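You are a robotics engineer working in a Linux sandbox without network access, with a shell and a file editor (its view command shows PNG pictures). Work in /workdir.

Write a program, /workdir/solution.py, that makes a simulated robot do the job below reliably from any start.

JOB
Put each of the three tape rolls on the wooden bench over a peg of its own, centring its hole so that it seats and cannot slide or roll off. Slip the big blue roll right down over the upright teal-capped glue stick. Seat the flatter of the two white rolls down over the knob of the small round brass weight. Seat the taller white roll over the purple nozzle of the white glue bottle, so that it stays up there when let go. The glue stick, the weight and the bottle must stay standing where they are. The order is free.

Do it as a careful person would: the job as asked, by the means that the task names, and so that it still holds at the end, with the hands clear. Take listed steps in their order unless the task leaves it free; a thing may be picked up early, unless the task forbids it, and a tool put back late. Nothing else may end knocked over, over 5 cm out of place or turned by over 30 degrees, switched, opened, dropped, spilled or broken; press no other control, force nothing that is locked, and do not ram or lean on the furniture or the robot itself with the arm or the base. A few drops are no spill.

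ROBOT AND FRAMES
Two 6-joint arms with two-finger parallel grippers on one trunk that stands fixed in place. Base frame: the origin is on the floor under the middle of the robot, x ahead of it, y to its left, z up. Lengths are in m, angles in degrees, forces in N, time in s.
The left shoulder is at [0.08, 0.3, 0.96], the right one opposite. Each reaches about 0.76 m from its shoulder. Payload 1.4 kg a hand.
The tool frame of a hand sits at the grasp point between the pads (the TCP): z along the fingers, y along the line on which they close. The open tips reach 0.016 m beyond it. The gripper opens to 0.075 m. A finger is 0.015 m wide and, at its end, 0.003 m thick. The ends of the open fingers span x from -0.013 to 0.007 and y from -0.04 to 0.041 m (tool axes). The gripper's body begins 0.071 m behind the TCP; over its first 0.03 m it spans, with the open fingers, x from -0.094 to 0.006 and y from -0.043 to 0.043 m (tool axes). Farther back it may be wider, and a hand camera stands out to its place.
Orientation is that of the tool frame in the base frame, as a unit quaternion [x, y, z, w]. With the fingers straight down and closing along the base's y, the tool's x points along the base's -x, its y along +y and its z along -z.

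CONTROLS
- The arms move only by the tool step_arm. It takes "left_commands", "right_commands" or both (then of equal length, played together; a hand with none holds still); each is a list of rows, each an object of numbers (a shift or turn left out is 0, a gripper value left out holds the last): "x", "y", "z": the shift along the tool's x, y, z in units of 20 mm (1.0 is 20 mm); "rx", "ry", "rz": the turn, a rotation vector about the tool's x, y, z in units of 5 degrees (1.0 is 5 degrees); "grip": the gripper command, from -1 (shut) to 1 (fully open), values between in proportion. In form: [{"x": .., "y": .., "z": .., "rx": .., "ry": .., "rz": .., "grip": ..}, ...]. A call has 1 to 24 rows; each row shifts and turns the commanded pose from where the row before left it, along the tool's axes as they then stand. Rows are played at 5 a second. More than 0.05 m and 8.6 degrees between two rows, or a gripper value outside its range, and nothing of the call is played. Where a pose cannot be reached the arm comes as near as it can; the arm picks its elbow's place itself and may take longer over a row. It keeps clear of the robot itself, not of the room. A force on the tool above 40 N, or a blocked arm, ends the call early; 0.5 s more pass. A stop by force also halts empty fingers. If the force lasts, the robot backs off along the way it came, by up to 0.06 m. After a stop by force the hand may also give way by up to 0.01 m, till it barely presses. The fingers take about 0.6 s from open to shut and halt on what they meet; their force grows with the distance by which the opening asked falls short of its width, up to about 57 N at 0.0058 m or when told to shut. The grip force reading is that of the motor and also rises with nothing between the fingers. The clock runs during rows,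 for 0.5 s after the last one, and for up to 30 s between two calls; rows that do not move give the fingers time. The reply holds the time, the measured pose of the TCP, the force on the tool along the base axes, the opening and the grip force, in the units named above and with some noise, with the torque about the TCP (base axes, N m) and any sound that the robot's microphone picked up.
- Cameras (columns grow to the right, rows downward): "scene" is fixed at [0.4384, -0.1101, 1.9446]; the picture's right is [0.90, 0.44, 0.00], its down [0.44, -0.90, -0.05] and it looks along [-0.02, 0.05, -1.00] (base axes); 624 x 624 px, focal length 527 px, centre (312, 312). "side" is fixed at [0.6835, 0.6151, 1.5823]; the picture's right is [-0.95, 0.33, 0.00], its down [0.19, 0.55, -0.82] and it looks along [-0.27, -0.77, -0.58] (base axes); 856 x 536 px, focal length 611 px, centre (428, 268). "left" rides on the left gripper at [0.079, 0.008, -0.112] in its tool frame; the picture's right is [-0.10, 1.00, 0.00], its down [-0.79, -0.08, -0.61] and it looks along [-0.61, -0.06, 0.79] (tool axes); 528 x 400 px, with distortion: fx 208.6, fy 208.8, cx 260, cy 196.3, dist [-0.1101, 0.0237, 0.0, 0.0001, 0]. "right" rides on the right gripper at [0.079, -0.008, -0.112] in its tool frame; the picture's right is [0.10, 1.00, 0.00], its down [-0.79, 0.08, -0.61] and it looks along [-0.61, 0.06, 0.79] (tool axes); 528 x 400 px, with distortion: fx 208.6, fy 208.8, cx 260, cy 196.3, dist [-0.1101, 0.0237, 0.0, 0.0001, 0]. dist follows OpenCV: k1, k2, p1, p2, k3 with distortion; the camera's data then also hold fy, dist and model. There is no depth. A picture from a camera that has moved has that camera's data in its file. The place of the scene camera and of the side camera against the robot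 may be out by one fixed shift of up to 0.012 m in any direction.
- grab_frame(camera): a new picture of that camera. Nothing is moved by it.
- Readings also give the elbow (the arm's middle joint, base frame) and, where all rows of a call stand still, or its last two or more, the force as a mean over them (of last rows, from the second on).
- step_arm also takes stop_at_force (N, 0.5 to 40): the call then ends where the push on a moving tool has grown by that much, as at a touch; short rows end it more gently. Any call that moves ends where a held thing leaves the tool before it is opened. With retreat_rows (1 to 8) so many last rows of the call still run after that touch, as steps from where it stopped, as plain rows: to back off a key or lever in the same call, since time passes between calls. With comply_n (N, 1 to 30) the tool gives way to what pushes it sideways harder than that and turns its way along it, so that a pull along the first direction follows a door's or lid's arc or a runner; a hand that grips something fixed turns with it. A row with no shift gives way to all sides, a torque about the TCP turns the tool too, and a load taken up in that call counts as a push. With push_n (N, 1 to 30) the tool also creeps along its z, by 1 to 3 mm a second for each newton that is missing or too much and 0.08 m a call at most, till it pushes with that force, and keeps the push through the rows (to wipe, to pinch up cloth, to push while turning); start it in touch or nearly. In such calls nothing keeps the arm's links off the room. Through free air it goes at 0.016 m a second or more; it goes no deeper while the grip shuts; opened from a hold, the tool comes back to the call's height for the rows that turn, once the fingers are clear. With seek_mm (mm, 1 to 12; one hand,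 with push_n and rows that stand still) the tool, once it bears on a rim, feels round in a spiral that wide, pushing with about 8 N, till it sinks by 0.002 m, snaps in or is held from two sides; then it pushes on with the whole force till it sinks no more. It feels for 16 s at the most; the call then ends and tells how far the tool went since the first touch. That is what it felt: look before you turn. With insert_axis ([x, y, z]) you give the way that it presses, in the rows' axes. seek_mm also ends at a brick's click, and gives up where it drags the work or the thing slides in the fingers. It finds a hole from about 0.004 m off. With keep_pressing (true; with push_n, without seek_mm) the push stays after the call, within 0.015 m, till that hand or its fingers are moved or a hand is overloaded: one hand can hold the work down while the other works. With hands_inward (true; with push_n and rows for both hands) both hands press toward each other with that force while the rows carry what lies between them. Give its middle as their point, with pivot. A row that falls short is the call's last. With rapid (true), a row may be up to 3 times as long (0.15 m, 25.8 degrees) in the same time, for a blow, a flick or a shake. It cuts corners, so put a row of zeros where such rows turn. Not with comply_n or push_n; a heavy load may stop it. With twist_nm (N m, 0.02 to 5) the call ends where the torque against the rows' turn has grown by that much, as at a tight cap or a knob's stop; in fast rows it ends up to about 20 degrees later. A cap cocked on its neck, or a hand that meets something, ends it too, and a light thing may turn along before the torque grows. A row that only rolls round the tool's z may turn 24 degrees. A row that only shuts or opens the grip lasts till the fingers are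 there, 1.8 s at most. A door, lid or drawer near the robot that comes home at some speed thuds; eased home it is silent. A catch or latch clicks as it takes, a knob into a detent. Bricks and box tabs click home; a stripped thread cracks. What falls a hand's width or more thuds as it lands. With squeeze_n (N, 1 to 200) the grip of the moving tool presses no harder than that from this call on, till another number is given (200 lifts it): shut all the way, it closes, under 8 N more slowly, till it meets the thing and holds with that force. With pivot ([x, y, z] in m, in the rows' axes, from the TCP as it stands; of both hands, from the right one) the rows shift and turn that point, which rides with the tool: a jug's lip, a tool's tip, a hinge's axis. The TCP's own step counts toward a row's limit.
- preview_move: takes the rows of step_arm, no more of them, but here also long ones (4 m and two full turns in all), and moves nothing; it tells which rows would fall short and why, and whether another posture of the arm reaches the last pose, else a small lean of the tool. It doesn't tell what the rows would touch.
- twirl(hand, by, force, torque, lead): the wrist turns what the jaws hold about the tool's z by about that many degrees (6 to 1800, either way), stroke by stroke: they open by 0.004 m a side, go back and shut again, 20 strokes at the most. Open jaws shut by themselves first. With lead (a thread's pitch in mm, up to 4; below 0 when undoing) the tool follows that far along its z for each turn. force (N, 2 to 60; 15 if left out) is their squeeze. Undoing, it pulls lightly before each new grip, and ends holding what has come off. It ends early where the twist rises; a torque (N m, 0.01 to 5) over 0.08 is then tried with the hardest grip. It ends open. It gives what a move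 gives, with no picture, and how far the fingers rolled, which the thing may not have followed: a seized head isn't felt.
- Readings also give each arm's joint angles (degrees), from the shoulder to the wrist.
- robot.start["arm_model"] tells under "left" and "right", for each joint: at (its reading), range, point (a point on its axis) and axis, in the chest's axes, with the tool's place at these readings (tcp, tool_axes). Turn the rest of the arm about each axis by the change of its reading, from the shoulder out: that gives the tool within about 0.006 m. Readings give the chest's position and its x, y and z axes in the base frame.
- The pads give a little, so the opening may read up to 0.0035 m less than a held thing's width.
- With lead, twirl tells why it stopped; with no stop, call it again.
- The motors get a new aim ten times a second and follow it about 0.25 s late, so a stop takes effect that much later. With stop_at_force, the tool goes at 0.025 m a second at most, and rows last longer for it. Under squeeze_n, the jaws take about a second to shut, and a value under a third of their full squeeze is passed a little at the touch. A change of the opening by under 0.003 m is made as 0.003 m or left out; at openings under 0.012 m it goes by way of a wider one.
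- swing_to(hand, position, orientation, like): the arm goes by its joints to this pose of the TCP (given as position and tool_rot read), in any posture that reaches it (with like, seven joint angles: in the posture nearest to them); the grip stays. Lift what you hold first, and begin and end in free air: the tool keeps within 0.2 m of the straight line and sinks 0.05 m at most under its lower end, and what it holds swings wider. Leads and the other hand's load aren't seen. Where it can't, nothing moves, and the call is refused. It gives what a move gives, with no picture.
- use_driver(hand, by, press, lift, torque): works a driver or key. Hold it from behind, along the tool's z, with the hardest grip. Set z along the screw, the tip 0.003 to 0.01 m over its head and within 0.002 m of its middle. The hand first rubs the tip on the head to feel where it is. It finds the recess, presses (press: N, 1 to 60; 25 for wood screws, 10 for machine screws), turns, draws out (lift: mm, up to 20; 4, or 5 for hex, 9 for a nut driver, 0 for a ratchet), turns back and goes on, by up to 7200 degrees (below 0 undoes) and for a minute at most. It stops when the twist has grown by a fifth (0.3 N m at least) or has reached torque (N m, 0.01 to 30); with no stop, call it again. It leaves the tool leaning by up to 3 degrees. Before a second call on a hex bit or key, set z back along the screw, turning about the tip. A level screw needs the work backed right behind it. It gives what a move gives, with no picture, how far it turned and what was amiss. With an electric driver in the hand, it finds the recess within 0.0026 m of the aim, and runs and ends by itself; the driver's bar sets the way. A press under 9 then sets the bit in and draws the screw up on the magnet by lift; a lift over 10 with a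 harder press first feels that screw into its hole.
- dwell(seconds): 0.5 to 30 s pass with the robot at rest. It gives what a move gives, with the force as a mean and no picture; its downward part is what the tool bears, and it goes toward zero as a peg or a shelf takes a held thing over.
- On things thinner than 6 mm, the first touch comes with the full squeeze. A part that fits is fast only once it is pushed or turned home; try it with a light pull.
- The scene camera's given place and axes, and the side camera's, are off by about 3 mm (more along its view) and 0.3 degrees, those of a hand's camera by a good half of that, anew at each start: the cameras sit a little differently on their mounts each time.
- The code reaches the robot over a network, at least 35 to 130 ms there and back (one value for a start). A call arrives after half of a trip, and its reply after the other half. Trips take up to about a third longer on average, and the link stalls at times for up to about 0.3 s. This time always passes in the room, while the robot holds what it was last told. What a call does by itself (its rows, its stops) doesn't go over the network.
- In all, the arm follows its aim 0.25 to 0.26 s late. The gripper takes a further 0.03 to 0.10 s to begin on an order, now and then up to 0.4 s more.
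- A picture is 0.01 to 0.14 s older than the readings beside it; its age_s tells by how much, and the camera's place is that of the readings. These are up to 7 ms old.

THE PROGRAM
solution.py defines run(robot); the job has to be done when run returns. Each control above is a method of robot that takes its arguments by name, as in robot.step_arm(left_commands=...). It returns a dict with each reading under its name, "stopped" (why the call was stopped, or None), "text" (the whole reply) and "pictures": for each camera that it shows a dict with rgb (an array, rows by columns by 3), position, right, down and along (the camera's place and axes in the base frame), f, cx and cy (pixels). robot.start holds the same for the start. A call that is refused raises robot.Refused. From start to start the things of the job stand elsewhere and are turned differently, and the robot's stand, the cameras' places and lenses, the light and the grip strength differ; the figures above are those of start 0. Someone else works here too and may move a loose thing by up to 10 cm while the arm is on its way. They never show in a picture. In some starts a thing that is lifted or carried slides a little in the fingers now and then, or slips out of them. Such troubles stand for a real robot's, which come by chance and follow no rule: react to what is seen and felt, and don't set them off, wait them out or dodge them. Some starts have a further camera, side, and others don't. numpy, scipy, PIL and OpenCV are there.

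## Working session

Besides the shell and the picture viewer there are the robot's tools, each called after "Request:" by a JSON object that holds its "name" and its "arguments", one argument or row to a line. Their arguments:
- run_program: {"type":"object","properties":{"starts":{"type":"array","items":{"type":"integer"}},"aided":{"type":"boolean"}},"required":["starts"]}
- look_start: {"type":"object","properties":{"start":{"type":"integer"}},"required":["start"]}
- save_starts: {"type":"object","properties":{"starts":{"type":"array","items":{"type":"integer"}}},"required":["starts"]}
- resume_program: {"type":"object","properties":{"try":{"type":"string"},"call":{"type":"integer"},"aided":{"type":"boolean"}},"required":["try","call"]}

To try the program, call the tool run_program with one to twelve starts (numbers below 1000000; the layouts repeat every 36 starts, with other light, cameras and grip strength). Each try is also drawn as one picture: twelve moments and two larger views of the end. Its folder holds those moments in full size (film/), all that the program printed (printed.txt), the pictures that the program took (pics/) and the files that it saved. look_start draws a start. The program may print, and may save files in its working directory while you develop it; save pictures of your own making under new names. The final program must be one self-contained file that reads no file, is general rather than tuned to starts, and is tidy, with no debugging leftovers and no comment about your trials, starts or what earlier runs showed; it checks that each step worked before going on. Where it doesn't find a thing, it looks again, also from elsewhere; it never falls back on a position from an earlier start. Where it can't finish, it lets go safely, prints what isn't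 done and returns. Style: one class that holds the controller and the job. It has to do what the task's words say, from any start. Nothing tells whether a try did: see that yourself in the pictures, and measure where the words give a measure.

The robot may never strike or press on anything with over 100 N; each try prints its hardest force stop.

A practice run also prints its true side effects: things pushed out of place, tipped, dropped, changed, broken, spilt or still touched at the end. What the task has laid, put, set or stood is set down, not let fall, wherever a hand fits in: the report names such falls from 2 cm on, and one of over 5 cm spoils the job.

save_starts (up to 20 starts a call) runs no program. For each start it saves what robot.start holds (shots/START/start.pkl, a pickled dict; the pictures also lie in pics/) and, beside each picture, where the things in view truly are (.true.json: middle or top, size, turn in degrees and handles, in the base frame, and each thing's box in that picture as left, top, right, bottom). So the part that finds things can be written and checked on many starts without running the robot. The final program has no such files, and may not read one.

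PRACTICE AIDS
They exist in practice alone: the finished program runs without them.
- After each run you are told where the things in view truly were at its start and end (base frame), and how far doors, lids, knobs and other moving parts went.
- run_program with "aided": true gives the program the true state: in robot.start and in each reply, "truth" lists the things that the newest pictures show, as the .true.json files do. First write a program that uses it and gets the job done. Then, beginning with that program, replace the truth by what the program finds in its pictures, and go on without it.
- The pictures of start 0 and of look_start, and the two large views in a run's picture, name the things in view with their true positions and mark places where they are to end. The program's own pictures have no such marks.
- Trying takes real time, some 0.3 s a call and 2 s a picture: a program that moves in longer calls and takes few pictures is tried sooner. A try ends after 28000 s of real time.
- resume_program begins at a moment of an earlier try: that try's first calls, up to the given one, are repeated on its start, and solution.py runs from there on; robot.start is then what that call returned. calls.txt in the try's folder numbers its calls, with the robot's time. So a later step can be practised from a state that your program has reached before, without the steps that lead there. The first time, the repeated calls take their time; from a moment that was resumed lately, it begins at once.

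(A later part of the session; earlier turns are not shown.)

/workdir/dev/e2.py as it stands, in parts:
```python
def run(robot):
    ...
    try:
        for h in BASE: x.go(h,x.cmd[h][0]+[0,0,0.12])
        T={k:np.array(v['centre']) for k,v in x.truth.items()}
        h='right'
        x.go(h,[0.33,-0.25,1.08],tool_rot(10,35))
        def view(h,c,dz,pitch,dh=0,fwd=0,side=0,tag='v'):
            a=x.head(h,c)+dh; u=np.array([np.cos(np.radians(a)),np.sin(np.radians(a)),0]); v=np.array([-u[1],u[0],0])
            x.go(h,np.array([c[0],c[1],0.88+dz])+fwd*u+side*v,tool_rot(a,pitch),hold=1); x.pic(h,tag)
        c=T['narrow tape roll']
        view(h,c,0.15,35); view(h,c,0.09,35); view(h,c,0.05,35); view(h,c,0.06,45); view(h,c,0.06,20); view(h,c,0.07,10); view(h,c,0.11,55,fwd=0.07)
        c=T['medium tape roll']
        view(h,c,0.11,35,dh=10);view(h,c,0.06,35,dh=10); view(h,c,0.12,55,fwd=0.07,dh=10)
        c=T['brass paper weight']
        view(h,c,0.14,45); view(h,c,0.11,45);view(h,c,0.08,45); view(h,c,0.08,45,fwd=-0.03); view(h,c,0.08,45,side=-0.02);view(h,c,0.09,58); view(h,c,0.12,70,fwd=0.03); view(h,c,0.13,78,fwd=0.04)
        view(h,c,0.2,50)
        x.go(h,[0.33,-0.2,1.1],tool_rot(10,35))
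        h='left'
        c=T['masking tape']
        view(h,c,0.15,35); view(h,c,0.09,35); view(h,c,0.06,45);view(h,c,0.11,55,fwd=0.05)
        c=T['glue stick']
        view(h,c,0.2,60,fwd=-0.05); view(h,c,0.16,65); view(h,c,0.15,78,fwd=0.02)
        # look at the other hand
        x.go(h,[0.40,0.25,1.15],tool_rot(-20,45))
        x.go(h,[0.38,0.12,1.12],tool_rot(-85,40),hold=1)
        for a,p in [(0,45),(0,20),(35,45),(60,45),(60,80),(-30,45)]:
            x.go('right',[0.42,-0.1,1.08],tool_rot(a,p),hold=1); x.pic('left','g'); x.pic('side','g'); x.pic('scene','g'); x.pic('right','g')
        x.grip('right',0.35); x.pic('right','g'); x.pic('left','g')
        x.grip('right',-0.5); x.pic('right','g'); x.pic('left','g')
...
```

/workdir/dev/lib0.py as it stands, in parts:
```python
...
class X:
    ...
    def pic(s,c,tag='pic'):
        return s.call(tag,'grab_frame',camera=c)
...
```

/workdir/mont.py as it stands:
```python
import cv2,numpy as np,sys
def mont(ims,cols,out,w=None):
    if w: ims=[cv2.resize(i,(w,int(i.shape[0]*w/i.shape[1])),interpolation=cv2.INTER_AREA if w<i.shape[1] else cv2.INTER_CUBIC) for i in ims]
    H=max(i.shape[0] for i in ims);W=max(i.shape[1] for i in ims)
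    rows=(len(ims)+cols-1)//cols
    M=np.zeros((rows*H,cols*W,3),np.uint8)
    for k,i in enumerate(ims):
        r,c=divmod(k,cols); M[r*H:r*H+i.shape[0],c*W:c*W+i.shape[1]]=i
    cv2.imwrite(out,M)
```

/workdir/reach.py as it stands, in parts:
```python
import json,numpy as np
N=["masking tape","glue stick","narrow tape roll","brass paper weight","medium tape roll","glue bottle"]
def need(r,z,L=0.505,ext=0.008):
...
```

View /workdir/v/a.png

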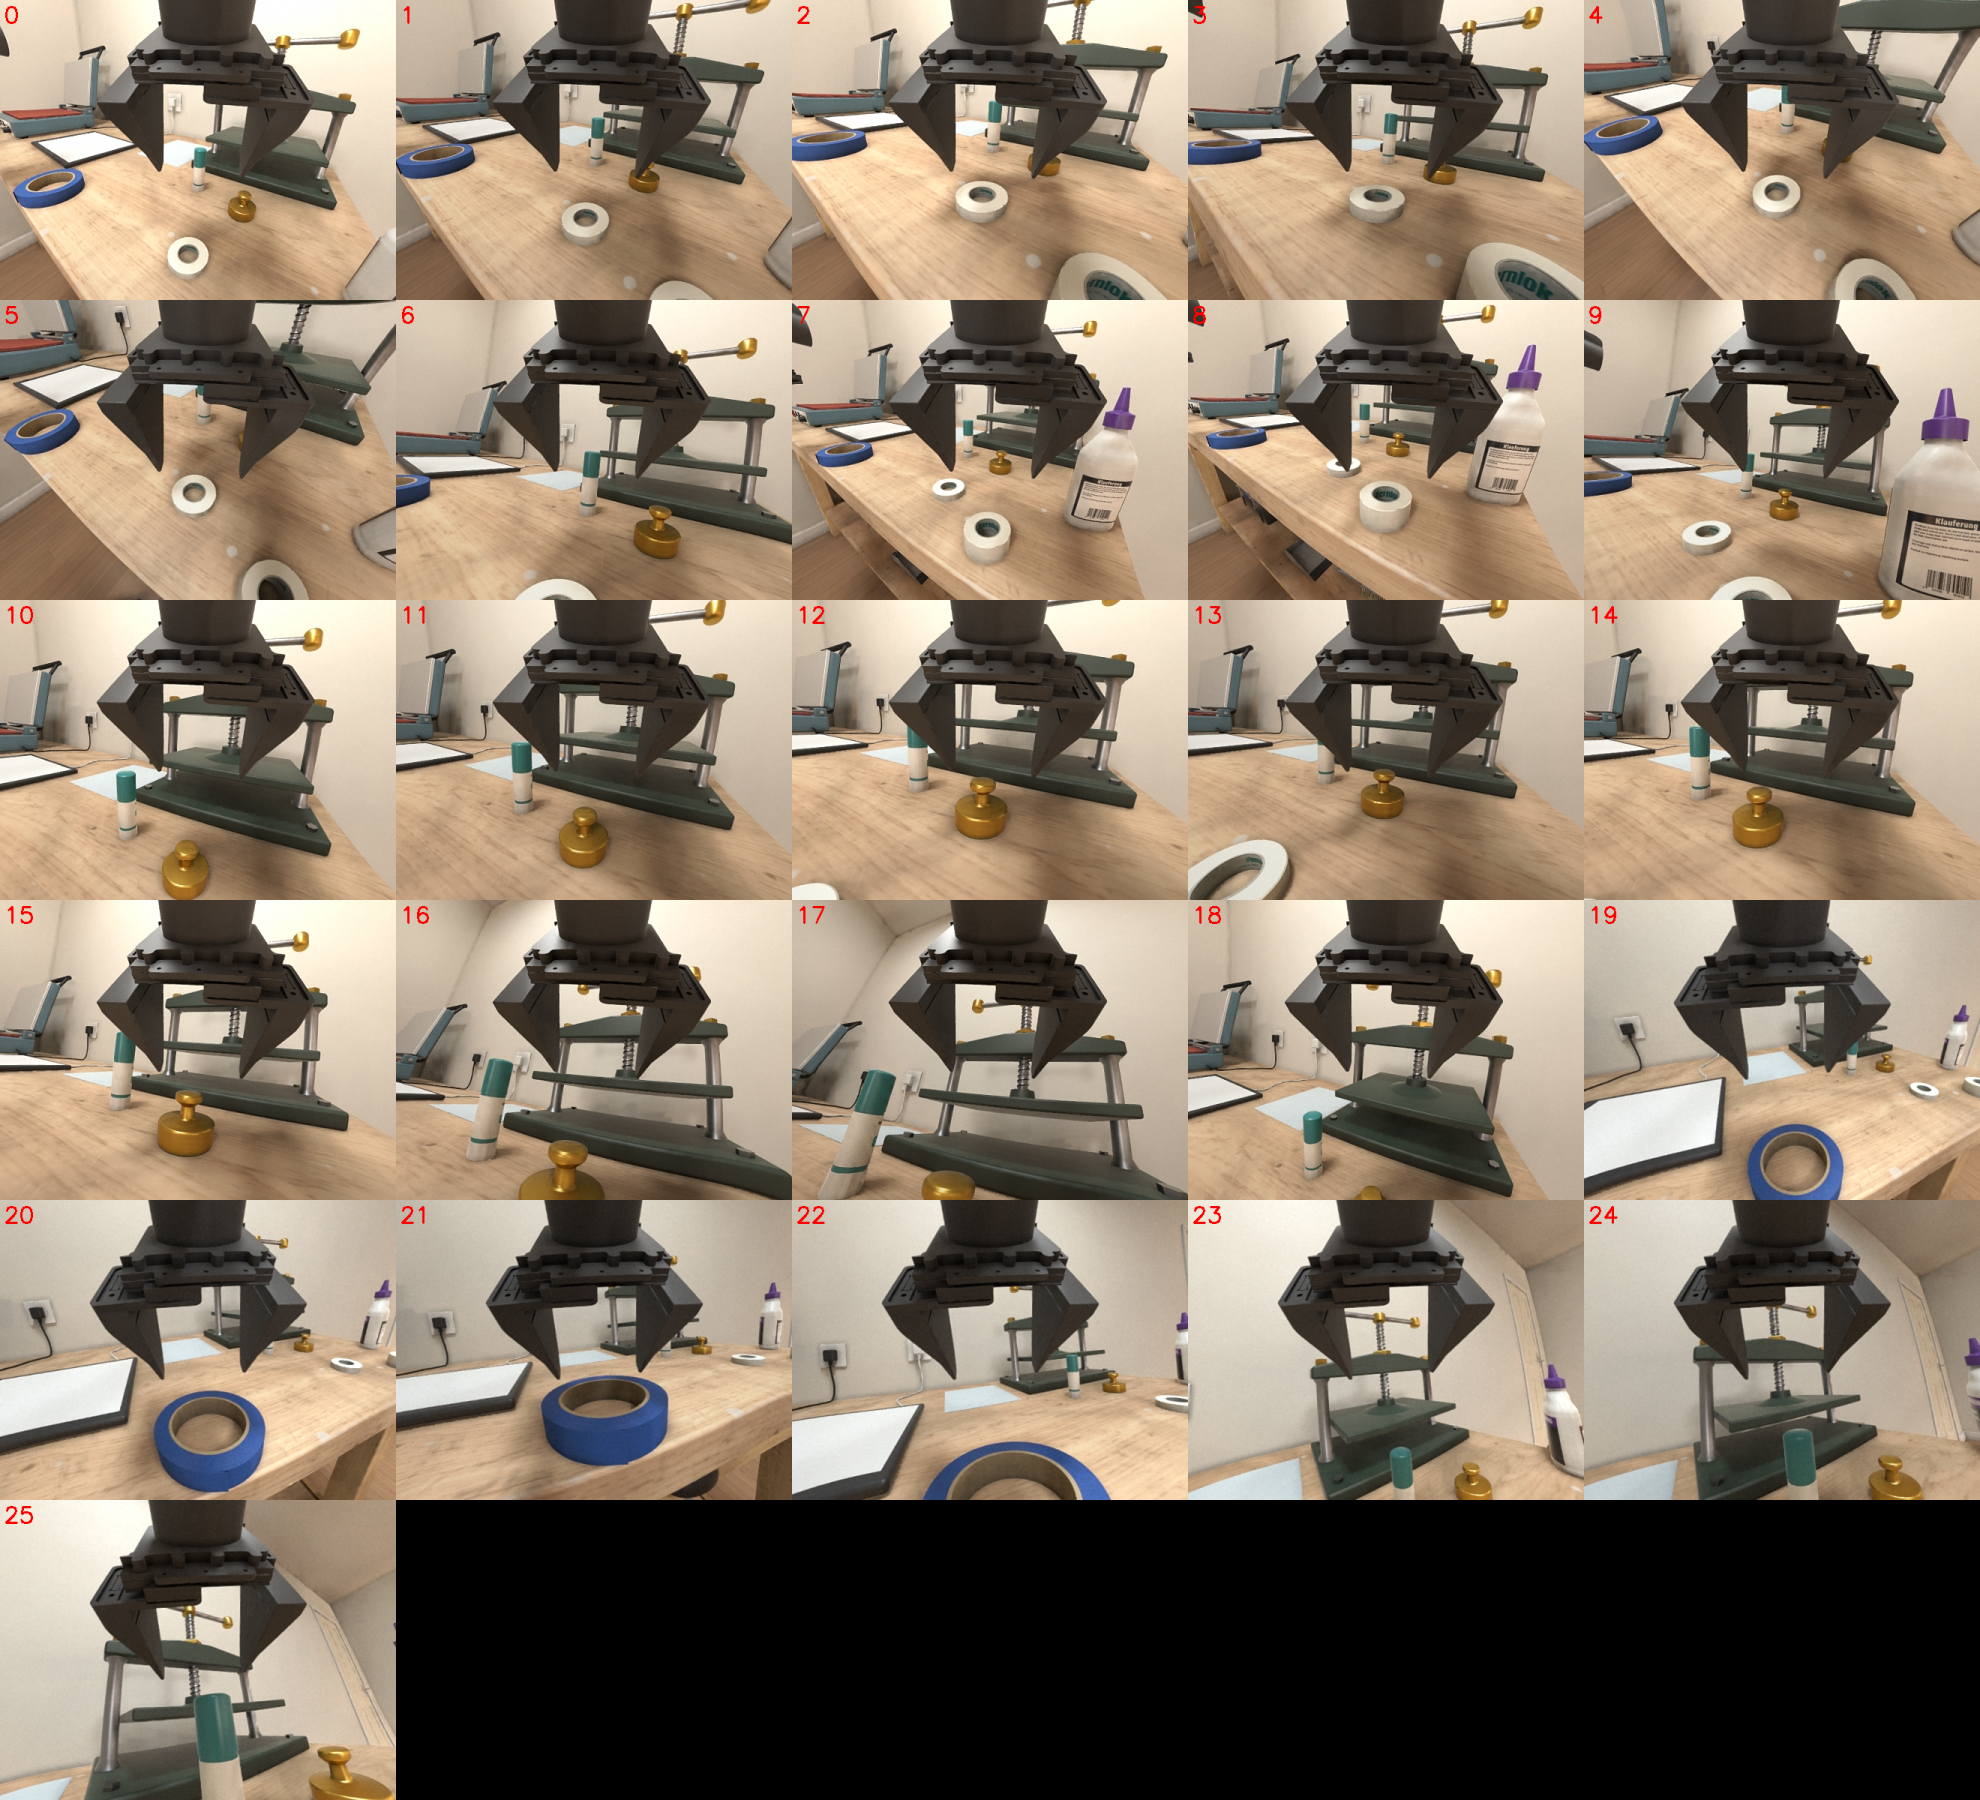

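```bash
cd /workdir; cat > dev/vis0.py <<'E'
import numpy as np, cv2, pickle
from types import SimpleNamespace as Record
from scipy.spatial.transform import Rotation
np.set_printoptions(precision=4, suppress=True, linewidth=200)
def unit(v): return v/np.maximum(np.linalg.norm(v,axis=-1,keepdims=True),1e-12)
def turn(v): return Rotation.from_rotvec(v).as_matrix()
def turn_of(R): return Rotation.from_matrix(R).as_rotvec()
def make_view(pic):
    u,_,vt=np.linalg.svd(np.array([pic['right'],pic['down'],pic['along']],float).T)
    d=np.zeros(5) if pic.get('dist') is None else np.array(pic['dist'],float)
    return Record(rgb=np.ascontiguousarray(pic['rgb']),p=np.array(pic['position'],float),R=u@vt,f=np.array([pic['f'],pic.get('fy',pic['f'])],float),c=np.array([pic['cx'],pic['cy']],float)+OFF,dist=d)
OFF=0.0
def distort(v,xy):
    k1,k2,p1,p2,k3=v.dist; x,y=xy[...,0],xy[...,1]; r2=x*x+y*y
    g=1+r2*(k1+r2*(k2+r2*k3))
    return np.stack([x*g+2*p1*x*y+p2*(r2+2*x*x),y*g+p1*(r2+2*y*y)+2*p2*x*y],-1)*v.f+v.c
def project(v,P):
    Q=(P-v.p)@v.R
    return distort(v,np.clip(Q[...,:2]/np.maximum(Q[...,2:],1e-4),-4,4))
def cam_rays(v,uv):
    uv=np.asarray(uv,float); xy=(uv-v.c)/v.f
    for _ in range(25): xy=xy+0.8*(uv-distort(v,xy))/v.f
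    return unit(np.concatenate([xy,np.ones_like(xy[...,:1])],-1))
def segments(v,mask=None):
    F=1.3*v.f[0]; h,w=v.rgb.shape[:2]
    e=cam_rays(v,[[0,v.c[1]],[w-1,v.c[1]],[v.c[0],0],[v.c[0],h-1]]); e=e[:,:2]/e[:,2:]
    lo,hi=e.min(0),e.max(0)
    g=np.stack(np.meshgrid(np.arange(lo[0],hi[0],1/F),np.arange(lo[1],hi[1],1/F)),-1)
    m=distort(v,g).astype(np.float32)
    gray=cv2.remap(cv2.cvtColor(v.rgb,cv2.COLOR_RGB2GRAY),m,None,cv2.INTER_CUBIC,borderMode=cv2.BORDER_REPLICATE)
    s=cv2.createLineSegmentDetector(cv2.LSD_REFINE_STD).detect(gray)[0].reshape(-1,2,2).astype(float)
    s=s[np.linalg.norm(s[:,0]-s[:,1],axis=1)>16]
    xy=s/F+lo
    if mask is not None:
        t=np.linspace(0.1,0.9,5)[None,:,None]
        uv=np.round(distort(v,xy[:,:1]*t+xy[:,1:]*(1-t))).astype(int)
        ok=mask[uv[...,1].clip(0,h-1),uv[...,0].clip(0,w-1)].mean(1)<0.3
        s,xy=s[ok],xy[ok]
    return unit(np.concatenate([xy,np.ones_like(xy[...,:1])],-1)),s,gray
def square_up(v,mask=None,prior=5.0,dbg=None):
    e,s,gray=segments(v,mask)
    n=np.cross(e[:,0],e[:,1]); L=np.linalg.norm(n,axis=1)*v.f[0]; n=unit(n); mid=unit(e.sum(1))
    sig=np.hypot(0.002,1.2/L**1.5)
    R=v.R.copy()
    for gate in [6,6,4,4,3,2,2,1.2,1.2,.7,.7,.3,.3,0,0,0]:
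        N=n@R.T; M=mid@R.T
        sn=np.sqrt(np.maximum(1-M**2,1e-4)); err=N/sn
        k=np.abs(err).argmin(1); i=np.arange(len(k)); r=err[i,k]
        J=np.cross(N,np.eye(3)[k])/sn[i,k][:,None]
        sg=np.hypot(sig,np.radians(gate)/1.5)
        w=1/sg**2/(1+(r/sg/2)**2)**2*(sn[i,k]>0.2)
        H=(J*w[:,None]).T@J; P=np.eye(3)/np.radians(prior)**2
        R=turn(-np.linalg.solve(H+P,J.T@(w*r)+P@turn_of(R@v.R.T)))@R
    if dbg is not None:
        im=cv2.cvtColor(gray,cv2.COLOR_GRAY2BGR)
        for a,kk,rr,ss in zip(s,k,r,sig): cv2.line(im,tuple(a[0].astype(int)),tuple(a[1].astype(int)),[(0,0,255),(0,255,0),(255,0,0)][kk] if abs(rr)<3*ss else (0,255,255),2 if abs(rr)<3*ss else 1)
        dbg.append(np.ascontiguousarray(im[::-1,::-1]))
    return R,H,(np.abs(r)<3*sig).sum()
E
cat > dev/t1.py <<'E'
import sys; sys.path+=['dev','.']
from vis0 import *; from mont import *
L=pickle.load(open('runs/004_start0/log.pkl','rb'))
V=[];last=None
for t,r in L:
    if 'left_position' in r: last=r
    if t=='v':
        h,p=list(r['pictures'].items())[0]; V.append((h,make_view(p),last))
M={h:cv2.dilate((np.max([v.rgb.max(2) for g,v,_ in V if g==h],0)<125).astype(np.uint8),np.ones((9,9))) for h in ['left','right']}
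dbg=[]
for k,(h,v,r) in enumerate(V):
    R,H,n=square_up(v,M[h],dbg=dbg)
    T=Rotation.from_quat(r[h+'_tool_rot']).as_matrix()
    print(k,h,n,'tool',np.degrees(T.T@turn_of(R@v.R.T)).round(2),'sd',np.degrees(np.sqrt(np.diag(np.linalg.inv(H)))).round(2),r[h+'_joint angles'])
mont([dbg[i] for i in (2,8,12,15,21,24)],3,'v/a.png',640)
E
python3 dev/t1.py
```

```text
0 right 172 tool [-0.42  2.95 -1.61] sd [0.06 0.08 0.07] [24.0, 17.6, 0.0, 76.8, 50.3, 90.1, 0.4]
1 right 168 tool [-0.44  2.94 -1.57] sd [0.07 0.08 0.08] [24.1, 17.6, 0.0, 90.2, 37.3, 90.1, 0.4]
2 right 180 tool [-0.36  2.65 -1.8 ] sd [0.07 0.11 0.07] [24.1, 18.5, 0.0, 97.1, 28.8, 90.1, 0.3]
3 right 184 tool [-0.31  2.81 -1.8 ] sd [0.06 0.09 0.08] [24.1, 12.7, 0.0, 108.8, 14.1, 90.1, 0.3]
4 right 156 tool [-0.66  2.92 -1.49] sd [0.06 0.08 0.07] [24.1, 31.4, 0.0, 72.9, 55.0, 89.9, -0.1]
5 right 148 tool [-0.75  2.92 -1.41] sd [0.09 0.08 0.07] [24.1, 45.0, 0.0, 47.2, 77.2, 89.8, -0.2]
6 right 134 tool [-0.49  3.18 -1.82] sd [0.05 0.08 0.14] [24.1, 19.5, 0.0, 95.2, 11.4, 90.0, 0.0]
7 right 170 tool [-1.17  2.52 -1.37] sd [0.08 0.1  0.06] [11.1, 1.0, 0.0, 105.9, 38.6, 83.5, -9.5]
8 right 191 tool [-1.28  2.59 -1.36] sd [0.07 0.13 0.06] [11.1, 1.1, 0.0, 115.7, 27.8, 83.5, -9.5]
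9 right 187 tool [-0.94  2.71 -1.33] sd [0.05 0.1  0.16] [11.4, 1.1, 0.0, 114.5, 11.1, 81.1, -7.0]
10 right 121 tool [-0.61  3.09 -1.6 ] sd [0.05 0.09 0.09] [15.6, 36.0, 0.0, 56.3, 41.7, 89.2, -0.5]
11 right 125 tool [-0.7   3.28 -1.53] sd [0.05 0.1  0.12] [15.7, 36.4, 0.0, 63.9, 35.3, 89.2, -0.5]
12 right 119 tool [-0.6   2.98 -1.57] sd [0.05 0.06 0.17] [15.6, 36.5, 0.0, 70.9, 28.3, 89.3, -0.5]
13 right 125 tool [-0.66  3.   -1.55] sd [0.05 0.11 0.16] [15.7, 28.9, 0.0, 82.7, 24.1, 89.3, -0.5]
14 right 110 tool [-0.81  2.94 -1.72] sd [0.06 0.12 0.14] [13.7, 34.7, 0.0, 72.1, 27.3, 88.3, -1.5]
15 right 140 tool [-0.63  3.18 -1.72] sd [0.05 0.12 0.19] [15.8, 27.4, 0.0, 90.9, 4.2, 89.6, -0.2]
16 right 115 tool [-0.44  3.16 -1.87] sd [0.04 0.12 0.16] [15.8, 27.5, 0.0, 92.8, -10.3, 89.7, -0.2]
17 right 131 tool [-0.46  2.94 -2.04] sd [0.04 0.13 0.15] [15.9, 27.5, 0.0, 96.4, -22.3, 89.9, -0.2]
18 right 105 tool [-0.7   3.07 -1.67] sd [0.06 0.09 0.09] [15.7, 35.2, 0.0, 47.3, 47.4, 89.6, -0.1]
19 left 102 tool [-1.15  0.47 -0.25] sd [0.09 0.11 0.09] [14.7, 3.5, 0.0, 93.5, 48.0, 90.0, 0.3]
20 left 138 tool [-1.23  0.59 -0.24] sd [0.08 0.1  0.07] [14.8, 3.5, 0.0, 107.1, 34.5, 90.1, 0.2]
21 left 125 tool [-1.26  0.56 -0.15] sd [0.07 0.1  0.11] [14.7, -1.7, 0.0, 124.8, 12.3, 90.1, 0.1]
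22 left 105 tool [-1.2   0.62 -0.32] sd [0.06 0.1  0.1 ] [14.7, -0.3, 0.0, 118.0, 7.9, 90.0, -0.1]
23 left 99 tool [-1.39  1.1  -0.13] sd [0.06 0.05 0.07] [30.9, 36.0, 0.0, 52.3, 31.0, 90.2, 0.3]
24 left 91 tool [-1.28  1.13 -0.14] sd [0.05 0.05 0.06] [30.9, 45.2, 0.0, 49.5, 20.4, 90.1, 0.0]
25 left 100 tool [-1.18  1.24 -0.12] sd [0.04 0.06 0.08] [30.9, 44.9, 0.0, 65.9, -7.3, 90.1, 0.0]
```

View /workdir/v/a.png

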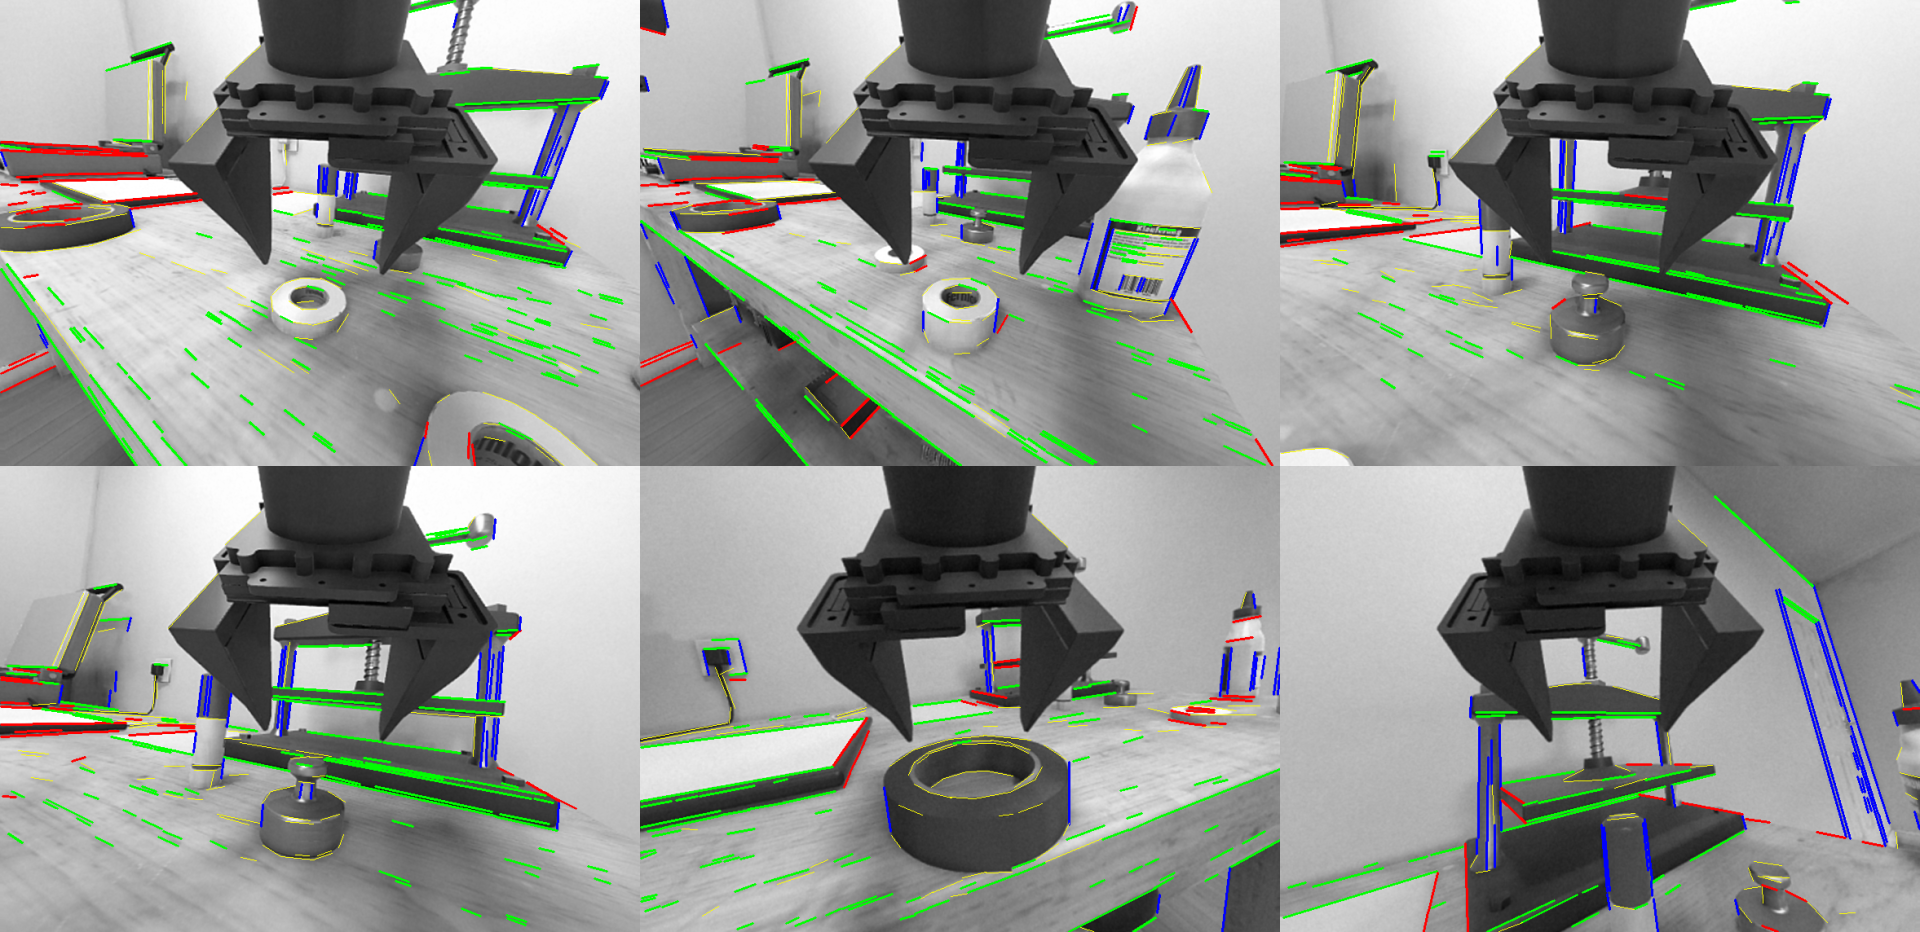

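```bash
cd /workdir; python3 -c "
from mont import *
import pickle
L=pickle.load(open('runs/004_start0/log.pkl','rb'))
I=[np.ascontiguousarray(list(r['pictures'].values())[0]['rgb'][::-1,::-1,::-1]) for t,r in L if t=='v']
def c(k,x,y,s): return cv2.resize(cv2.getRectSubPix(I[k],(s,s),(x+.5,y+.5)),(480,480),interpolation=cv2.INTER_NEAREST)
mont([c(15,248,298,120),c(16,230,345,120),c(2,252,270,96),c(8,264,278,96),c(9,484,155,96),c(25,290,305,120),c(24,418,370,96),c(21,278,292,240)],4,'v/a.png')
"
```

```text
(no output)
```

View /workdir/v/a.png

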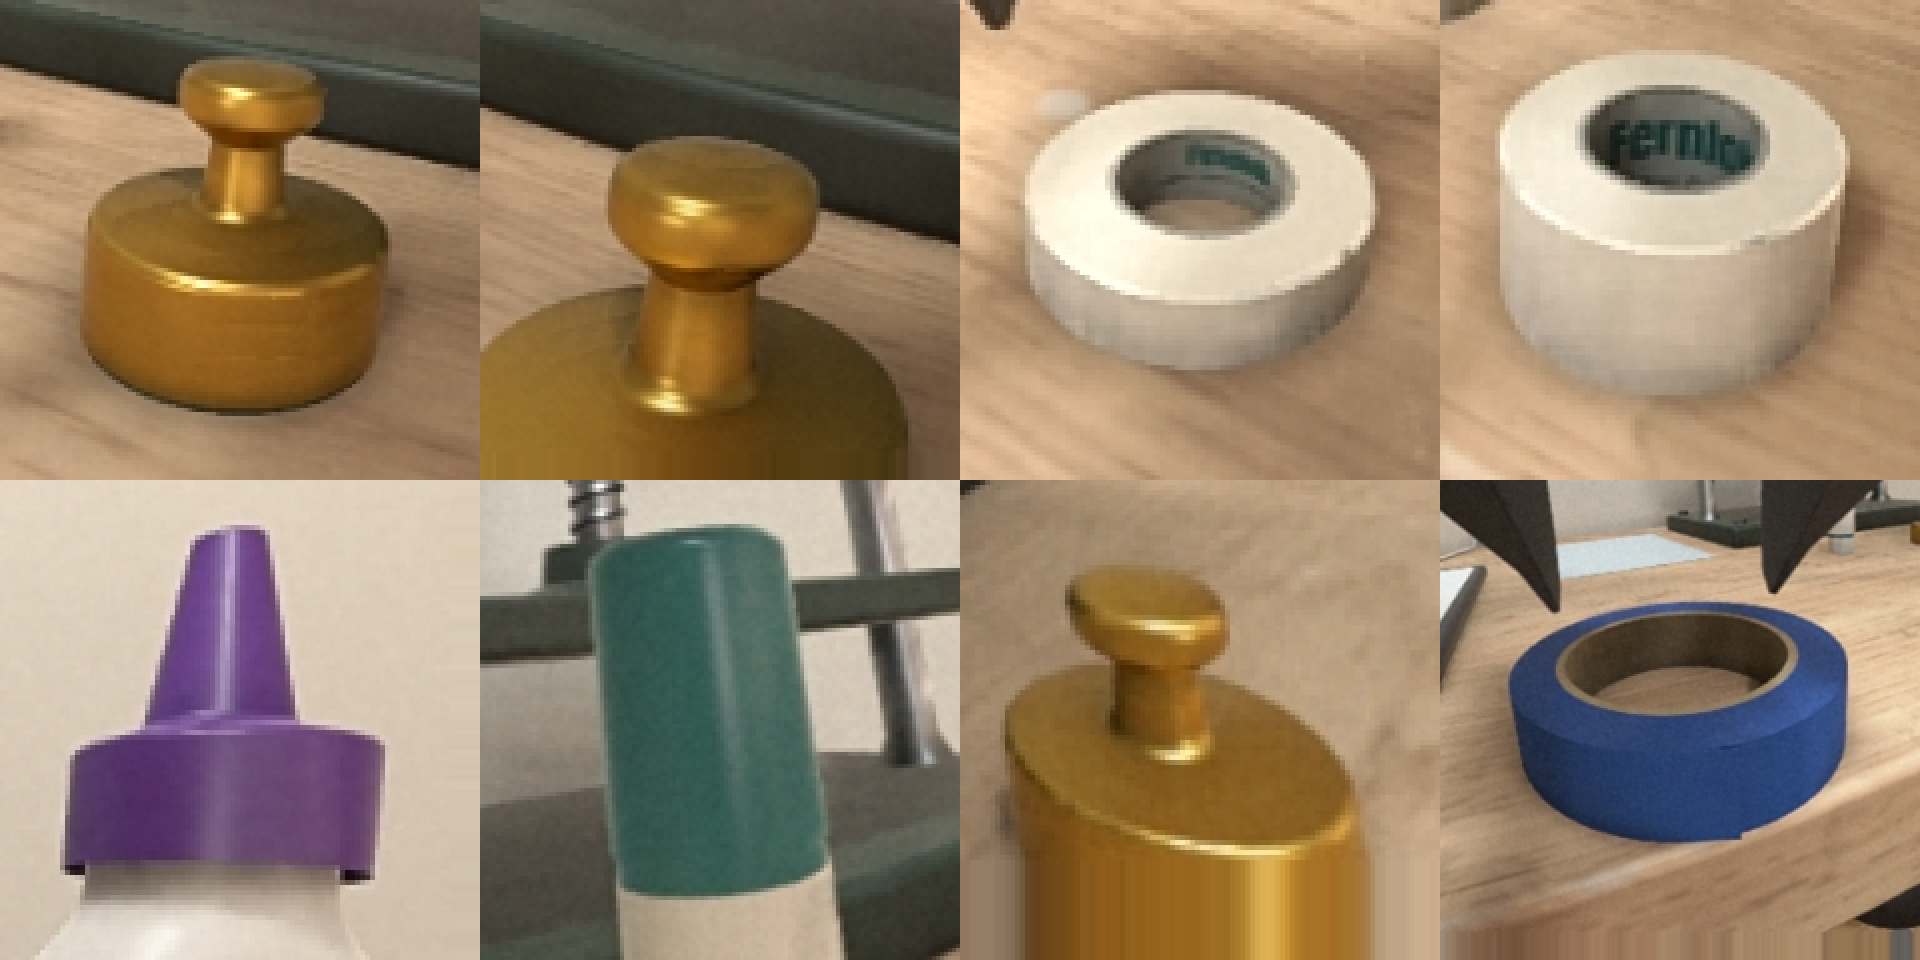

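```bash
cd /workdir; cat >> dev/vis0.py <<'E'
UP=np.array([0,0,1.0])
# (r,z,crease) mm
PROF={
 'blue':[(38,0,1),(56,0,1),(56,25,1),(41,25,1),(38,25,1),(38,0,0)],
 'flat':[(12.5,0,1),(26,0,1),(26,12.5,1),(13.7,12.5,1),(12.5,12.5,0),(12.5,0,0)],
 'tall':[(12.5,0,1),(25,0,1),(25,25,1),(13.7,25,1),(12.5,25,0),(12.5,0,0)],
 'weight':[(0,0,0),(24.3,0,0),(25,1.5,0),(25,19.5,0),(23.5,21,0),(6.5,23,0),(5.8,25,0),(5.8,32,0),(8,36,0),(10.5,37.5,0),(11.5,40,0),(10.8,42.5,0),(8,43.7,0),(0,44,0)],
 'stick':[(0,0,0),(12.3,0,0),(12.3,14,0),(12,15,0),(12,58,1),(12.2,58.1,0),(12.2,94,0),(11.3,96,0),(9,97,0),(0,97,0)],
 'bottle':[(0,134,0),(14,134,1),(14,149,0),(7,151,0),(3.2,174.5,0),(0,175,0)],
}
PROF={k:np.array(v,float)*[1e-3,1e-3,1] for k,v in PROF.items()}
def frame_of(axis):
    x=unit(np.cross([0,1.0,0],axis)); return np.array([x,np.cross(axis,x),axis]).T
def hidden_by(prof,c,P):
    """c, P in the solid's frame"""
    d=c-P; dist=np.linalg.norm(d,axis=1,keepdims=True); d=d/dist
    r0,z0=prof[:-1,0],prof[:-1,1]; dr,dz=np.diff(prof[:,0]),np.diff(prof[:,1]); dz=np.where(np.abs(dz)<1e-6,1e-6,dz)
    k=dr/dz; a0=r0+k*(P[:,2:]-z0); a1=k*d[:,2:]
    A=(d[:,:2]**2).sum(1,keepdims=True)-a1**2; B=(d[:,:2]*P[:,:2]).sum(1,keepdims=True)-a0*a1; C=(P[:,:2]**2).sum(1,keepdims=True)-a0**2
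    D=B*B-A*C; hit=np.zeros(len(P),bool)
    for s in (-1,1):
        t=(-B+s*np.sqrt(np.maximum(D,0)))/np.where(np.abs(A)<1e-12,1e-12,A); u=(P[:,2:]+t*d[:,2:]-z0)/dz
        hit|=((D>0)&(t>6e-4)&(t<dist)&(u>=0)&(u<=1)).any(1)
    return hit
def outline(prof,foot,axis,v,step=1.5):
    F=frame_of(axis); c=(v.p-foot)@F; rho=np.hypot(*c[:2]); phi=np.arctan2(c[1],c[0])
    ds=step*np.linalg.norm(c-[0,0,prof[:,1].mean()])/v.f[0]
    seg=np.diff(prof[:,:2],axis=0); nr=unit(np.stack([seg[:,1],-seg[:,0]],1))
    P,T,I=[],[],[]
    closed=prof[0,0]>0
    for i,(r,z,cr) in enumerate(prof[:-1]):
        if r>0:
            a=phi+np.linspace(0,2*np.pi,max(8,int(2*np.pi*r/ds)),endpoint=False)
            f=[nr[j,0]*(rho*np.cos(a-phi)-r)+nr[j,1]*(c[2]-z)>0 for j in (i-1,i)]
            a=a[(f[0]|f[1]) if cr>0 else (f[0]!=f[1])&(cr==0)]
            P.append(np.stack([r*np.cos(a),r*np.sin(a),z+0*a],1)); T.append(np.stack([-np.sin(a),np.cos(a),0*a],1)); I.append(i+0*a)
        if abs(nr[i,0])>1e-3 and nr[i,0]>0:
            q=(r-nr[i,1]*(c[2]-z)/nr[i,0])/max(rho,1e-6)
            if abs(q)<1:
                n=int(round(np.linalg.norm(seg[i])*rho/np.linalg.norm(c)/ds)); t=(np.arange(n)+.5)/max(n,1)
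                for a in phi+np.array([-1,1])*np.arccos(q):
                    e=np.array([[np.cos(a),np.sin(a),0],[0,0,1]])
                    P.append((prof[i,:2]+t[:,None]*seg[i])@e); T.append(np.tile(unit(seg[i])@e,(n,1))); I.append(i+t)
    P,T,I=map(np.concatenate,(P,T,I)); ok=~hidden_by(prof,c,P)
    return P[ok]@F.T+foot,T[ok]@F.T,I[ok]
def sample(img,uv):
    return cv2.remap(img,uv.reshape(-1,uv.shape[-2],2).astype(np.float32),None,cv2.INTER_CUBIC,borderMode=cv2.BORDER_REPLICATE).reshape(uv.shape[:-1]+img.shape[2:])
def prep(v):
    v.lab=cv2.GaussianBlur(cv2.cvtColor(v.rgb.astype(np.float32)/255,cv2.COLOR_RGB2Lab),(0,0),0.6)
def edges(v,P,T,reach,wt=(1,1.5,1.5)):
    uv=project(v,P); t=unit(project(v,P+1e-4*T)-uv); n=t[:,::-1]*[1,-1]
    s=np.arange(-reach-1,reach+1.01,0.5)
    pr=sum(sample(v.lab,uv[:,None]+n[:,None]*s[None,:,None]+k*t[:,None]) for k in (-1,0,1))/3
    g=np.linalg.norm((pr[:,2:]-pr[:,:-2])*wt,axis=2); s=s[2:-2]
    a,b,c=g[:,:-2],g[:,1:-1],g[:,2:]
    score=np.where((b>=a)&(b>c),b*np.exp(-(s/reach)**2),0); k=score.argmax(1); i=np.arange(len(k))
    a,b,c=a[i,k],b[i,k],c[i,k]
    off=s[k]+0.25*(a-c)/np.minimum(a-2*b+c,-1e-6)
    return uv,n,np.where(score[i,k]>0,off,0),np.where(score[i,k]>0,b,0)
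def jac(v,P,n):
    uv=project(v,P)
    return np.stack([((project(v,P+1e-5*e)-uv)*n).sum(1)/1e-5 for e in np.eye(3)],1)
def inside(v,P,mask=None,m=3):
    uv=project(v,P); h,w=v.rgb.shape[:2]; Q=(P-v.p)@v.R
    ok=(uv[:,0]>m)&(uv[:,1]>m)&(uv[:,0]<w-1-m)&(uv[:,1]<h-1-m)&(Q[:,2]>0.01)
    if mask is not None:
        j=np.round(uv).astype(int); ok&=mask[j[:,1].clip(0,h-1),j[:,0].clip(0,w-1)]==0
    return ok
NAMES=dict(blue="masking tape",stick="glue stick",flat="narrow tape roll",weight="brass paper weight",tall="medium tape roll",bottle="glue bottle")
E
cat > dev/t2.py <<'E'
import sys; sys.path+=['dev','.']
import vis0
vis0.OFF=float(sys.argv[1])
from vis0 import *; from mont import *
PROF['flat'][4,2]=-1;PROF['tall'][4,2]=-1
L=pickle.load(open('runs/004_start0/log.pkl','rb'))
T={x['name']:x for x in L[0][1]['truth']}
foot={k:np.array([*T[n]['centre'][:2],0.88]) for k,n in NAMES.items()}; foot0={k:v.copy() for k,v in foot.items()}
V=[];last=None
for t,r in L:
    if 'left_position' in r: last=r
    if t=='v':
        h,p=list(r['pictures'].items())[0]; v=make_view(p); v.h=h; v.r=last; prep(v); V.append(v)
M={h:cv2.dilate((np.max([v.rgb.max(2) for v in V if v.h==h],0)<125).astype(np.uint8),np.ones((7,7))) for h in ['left','right']}
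def conts(v):
    out=[]
    for k in PROF:
        P,Tt,I=outline(PROF[k],foot[k],UP,v); ok=inside(v,P,M[v.h])
        for j in PROF:
            if j!=k: ok&=~hidden_by(PROF[j],v.p-foot[j],P-foot[j])
        if ok.sum()>5: out.append((k,P[ok],Tt[ok],I[ok]))
    return out
for v in V:
    v.p0,v.R0=v.p.copy(),v.R.copy()
    v.Rm,v.Hm,n=square_up(v,M[v.h]); v.R=v.Rm.copy()
    v.tcp=np.array(v.r[v.h+'_position']); v.p=v.tcp+v.R@v.R0.T@(v.p-v.tcp)
    C=conts(v); P=np.concatenate([c[1] for c in C])[::2]
    g=np.sqrt((cv2.Sobel(v.lab,-1,1,0)**2+cv2.Sobel(v.lab,-1,0,1)**2).sum(2)); g=cv2.GaussianBlur(np.minimum(g,50),(0,0),1.5)
    G=np.stack(np.meshgrid(*[np.arange(-.014,.0141,.002)]*3),-1).reshape(-1,3)
    sc=sample(g,project(v,P[None]-G[:,None])).mean(1); v.p=v.p+G[sc.argmax()]
keys=list(PROF); nv=len(V); o0=6*nv; po={}; n=o0+12
for k in keys: po[k]=n; n+=2*len(PROF[k])
P0={k:v.copy() for k,v in PROF.items()}
for it,reach in enumerate([5,4,3,3,2.5,2.5,2,2,2,1.5,1.5,1.5,1.5,1.5,1.5,1.5]):
    H=np.zeros((n,n)); b=np.zeros(n); res={k:[] for k in keys}
    for vi,v in enumerate(V):
        for k,P,Tt,I in conts(v):
            uv,nn,off,st=edges(v,P,Tt,reach); j=jac(v,P,nn)
            w=np.minimum(st/6,1)**2/(1+(off/(reach/3))**2)**2/0.3**2
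            J=np.zeros((len(P),n)); J[:,6*vi:6*vi+3]=-j; J[:,6*vi+3:6*vi+6]=-np.cross(P-v.p,j); a=o0+2*keys.index(k); J[:,a:a+2]=j[:,:2]
            jr=(j[:,:2]*unit(P[:,:2]-foot[k][:2])).sum(1); i0=np.floor(I+1e-9).astype(int); f=I-i0; ar=np.arange(len(P))
            for ii,ff in((i0,1-f),(i0+1,f)):
                J[ar,po[k]+2*ii]+=jr*ff; J[ar,po[k]+2*ii+1]+=j[:,2]*ff
            H+=(J*w[:,None]).T@J; b+=J.T@(w*off); res[k].append(off[st>3])
        s=slice(6*vi+3,6*vi+6); H[s,s]+=v.Hm/2; b[s]+=v.Hm/2@turn_of(v.Rm@v.R.T)
        s=np.arange(6*vi,6*vi+3); H[s,s]+=1/.02**2
    for i,k in enumerate(keys):
        s=np.arange(o0+2*i,o0+2*i+2); H[s,s]+=1/.0001**2; b[s]+=(foot0[k]-foot[k])[:2]/.0001**2
        sd=np.full((len(PROF[k]),2),3e-4 if it>2 else 1e-6); sd[P0[k][:,:2]==0]=1e-7; s=np.arange(po[k],po[k]+sd.size)
        H[s,s]+=1/sd.ravel()**2; b[s]+=((P0[k]-PROF[k])[:,:2]/sd**2).ravel()*0.3
    d=np.linalg.solve(H,b)
    for vi,v in enumerate(V): v.p=v.p+d[6*vi:6*vi+3]; v.R=turn(d[6*vi+3:6*vi+6])@v.R
    for i,k in enumerate(keys):
        foot[k][:2]+=d[o0+2*i:o0+2*i+2]; PROF[k][:,:2]+=d[po[k]:po[k]+2*len(PROF[k])].reshape(-1,2)*(P0[k][:,:2]!=0)
        if PROF[k][0,0]>0: PROF[k][-1,:2]=PROF[k][0,:2]
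for k in keys: print(k,(foot[k]-foot0[k])*1e3,'med',np.median(np.abs(np.concatenate(res[k]))).round(3),(PROF[k][:,:2]*1e3).round(2).tolist())
ims=[]
for k,v in enumerate(V):
    Tq=Rotation.from_quat(v.r[v.h+'_tool_rot']).as_matrix(); dR=v.R@v.R0.T
    if len(sys.argv)>2: print(k,v.h,'rot',np.degrees(Tq.T@turn_of(dR)).round(2),'vs manh',np.degrees(Tq.T@turn_of(v.R@v.Rm.T)).round(2),'tcp',((v.p+dR@(v.tcp-v.p0)-v.tcp)*1e3).round(1))
    im=cv2.resize(v.rgb[...,::-1],None,fx=3,fy=3,interpolation=cv2.INTER_CUBIC)
    for _,P,_,_ in conts(v):
        for u in project(v,P): cv2.circle(im,tuple(np.round(u*3+1).astype(int)),1,(0,0,255),-1)
    ims.append(im[::-1,::-1][400:])
mont([ims[i] for i in (8,15)],1,'v/a.png')
print(np.mean([np.degrees(v.R.T@turn_of(v.R@v.Rm.T)) for v in V],0))
E
time python3 dev/t2.py -0.5; python3 dev/t2.py 0 v
```

```text
blue [-0.07   -0.0291  0.    ] med 0.093 [[37.92, 0.0], [55.75, 0.0], [55.81, 24.76], [41.03, 24.91], [37.85, 24.88], [37.92, 0.0]]
flat [0.1184 0.1067 0.    ] med 0.154 [[12.44, 0.0], [25.88, 0.0], [26.05, 11.62], [12.98, 12.42], [12.5, 12.5], [12.44, 0.0]]
tall [-0.0615 -0.0436  0.    ] med 0.154 [[12.97, 0.0], [25.01, 0.0], [25.11, 24.14], [13.77, 24.12], [12.66, 25.19], [12.97, 0.0]]
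weight [0.0001 0.0524 0.    ] med 0.107 [[0.0, 0.0], [24.44, 0.0], [24.38, 1.55], [24.63, 17.84], [23.79, 18.86], [6.42, 22.43], [6.23, 25.1], [5.97, 31.89], [9.54, 34.88], [11.49, 36.92], [11.88, 40.3], [11.23, 42.19], [10.01, 43.09], [0.0, 43.95]]
stick [ 0.03  -0.004  0.   ] med 0.141 [[0.0, 0.0], [11.91, 0.0], [12.64, 11.75], [12.12, 14.21], [12.22, 59.13], [12.2, 59.12], [12.39, 94.11], [10.68, 96.02], [9.26, 96.62], [0.0, 96.67]]
bottle [-0.017  -0.0824  0.    ] med 0.135 [[0.0, 134.0], [14.4, 132.98], [14.33, 147.75], [7.33, 150.47], [3.28, 174.51], [0.0, 174.93]]
[0.0611 0.0216 0.0164]
blue [-0.1647  0.0233  0.    ] med 0.094 [[37.97, 0.0], [55.85, 0.0], [55.92, 24.78], [41.11, 24.92], [37.93, 24.89], [37.97, 0.0]]
flat [0.1201 0.1287 0.    ] med 0.152 [[12.45, 0.0], [25.87, 0.0], [26.04, 11.62], [12.97, 12.42], [12.5, 12.5], [12.45, 0.0]]
tall [-0.027   0.1024  0.    ] med 0.156 [[12.98, 0.0], [25.02, 0.0], [25.11, 24.09], [13.78, 24.06], [12.63, 25.16], [12.98, 0.0]]
weight [-0.004  -0.0314  0.    ] med 0.109 [[0.0, 0.0], [24.42, 0.0], [24.36, 1.57], [24.63, 17.84], [23.77, 18.86], [6.42, 22.42], [6.23, 25.09], [5.95, 31.88], [9.35, 34.73], [11.46, 36.84], [11.91, 40.11], [11.28, 42.11], [10.02, 43.07], [0.0, 43.95]]
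stick [ 0.1078 -0.1613  0.    ] med 0.144 [[0.0, 0.0], [11.92, 0.0], [12.65, 11.81], [12.13, 14.27], [12.23, 59.11], [12.2, 59.1], [12.42, 94.07], [10.72, 95.97], [9.17, 96.62], [0.0, 96.77]]
bottle [-0.0323 -0.0618  0.    ] med 0.13 [[0.0, 134.0], [14.37, 132.89], [14.3, 147.66], [7.31, 150.39], [3.29, 174.42], [0.0, 174.86]]
0 right rot [-0.51  3.06 -1.59] vs manh [-0.1   0.11  0.03] tcp [ 0.5 -6.5 -5.7]
1 right rot [-0.52  3.   -1.6 ] vs manh [-0.09  0.06 -0.03] tcp [ 0.6 -6.7 -6.2]
2 right rot [-0.59  3.   -1.67] vs manh [-0.22  0.36  0.13] tcp [ 0.4 -6.6 -5.9]
3 right rot [-0.57  3.01 -1.75] vs manh [-0.26  0.21  0.06] tcp [ 0.8 -6.7 -8.9]
4 right rot [-0.67  3.   -1.45] vs manh [-0.01  0.08  0.04] tcp [ 0.7 -6.9 -2.6]
5 right rot [-0.73  2.98 -1.43] vs manh [ 0.02  0.07 -0.02] tcp [ 1.  -6.1 -0.6]
6 right rot [-0.64  3.24 -1.87] vs manh [-0.16  0.06 -0.04] tcp [  1.9  -6.7 -11.3]
7 right rot [-1.31  2.61 -1.37] vs manh [-0.13  0.08  0.  ] tcp [-1.5 -1.4 -5.7]
8 right rot [-1.27  2.56 -1.35] vs manh [ 0.01 -0.03  0.01] tcp [-1.4 -1.9 -5.2]
9 right rot [-0.97  2.8  -1.2 ] vs manh [-0.02  0.08  0.13] tcp [ 0.4 -4.3 -9.7]
10 right rot [-0.74  3.18 -1.61] vs manh [-0.13  0.1  -0.01] tcp [ 0.8 -5.5 -8.5]
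11 right rot [-0.79  3.27 -1.59] vs manh [-0.1  -0.01 -0.06] tcp [ 0.6 -5.8 -9.2]
12 right rot [-0.7   3.15 -1.62] vs manh [-0.1   0.17 -0.05] tcp [ 0.3 -5.2 -9.1]
13 right rot [-0.71  3.13 -1.67] vs manh [-0.06  0.13 -0.12] tcp [ 0.4 -5.2 -9.2]
14 right rot [-0.86  3.06 -1.71] vs manh [-0.04  0.12  0.01] tcp [-0.2 -2.7 -8.3]
15 right rot [-0.73  3.12 -1.77] vs manh [-0.18 -0.08 -0.08] tcp [  1.5  -5.4 -11.7]
16 right rot [-0.7   3.08 -1.84] vs manh [-0.25 -0.09  0.04] tcp [  3.3  -5.1 -13.7]
17 right rot [-0.73  3.16 -1.86] vs manh [-0.3   0.22  0.19] tcp [  5.4  -5.  -14.8]
18 right rot [-0.67  3.13 -1.64] vs manh [0.03 0.06 0.02] tcp [ 0.9 -4.8 -9.8]
19 left rot [-1.39  0.56 -0.34] vs manh [-0.25  0.08 -0.09] tcp [-1.9  3.5  2.2]
20 left rot [-1.35  0.57 -0.29] vs manh [-0.12 -0.02 -0.05] tcp [-1.6  3.3  2.1]
21 left rot [-1.26  0.65 -0.23] vs manh [ 0.    0.09 -0.09] tcp [-1.9  3.1  1.1]
22 left rot [-1.17  0.74 -0.27] vs manh [0.03 0.11 0.04] tcp [-2.3  2.9  0.1]
23 left rot [-1.26  0.92 -0.18] vs manh [ 0.14 -0.18 -0.05] tcp [ 0.4  3.9 -2.4]
24 left rot [-1.03  1.11 -0.17] vs manh [ 0.25 -0.02 -0.03] tcp [ 0.8  2.4 -3.2]
25 left rot [-0.9   1.17 -0.05] vs manh [ 0.28 -0.07  0.07] tcp [ 0.4  2.5 -5.2]
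[0.0535 0.0606 0.045 ]
real	0m20.931s
user	0m30.127s
sys	0m1.585s
```

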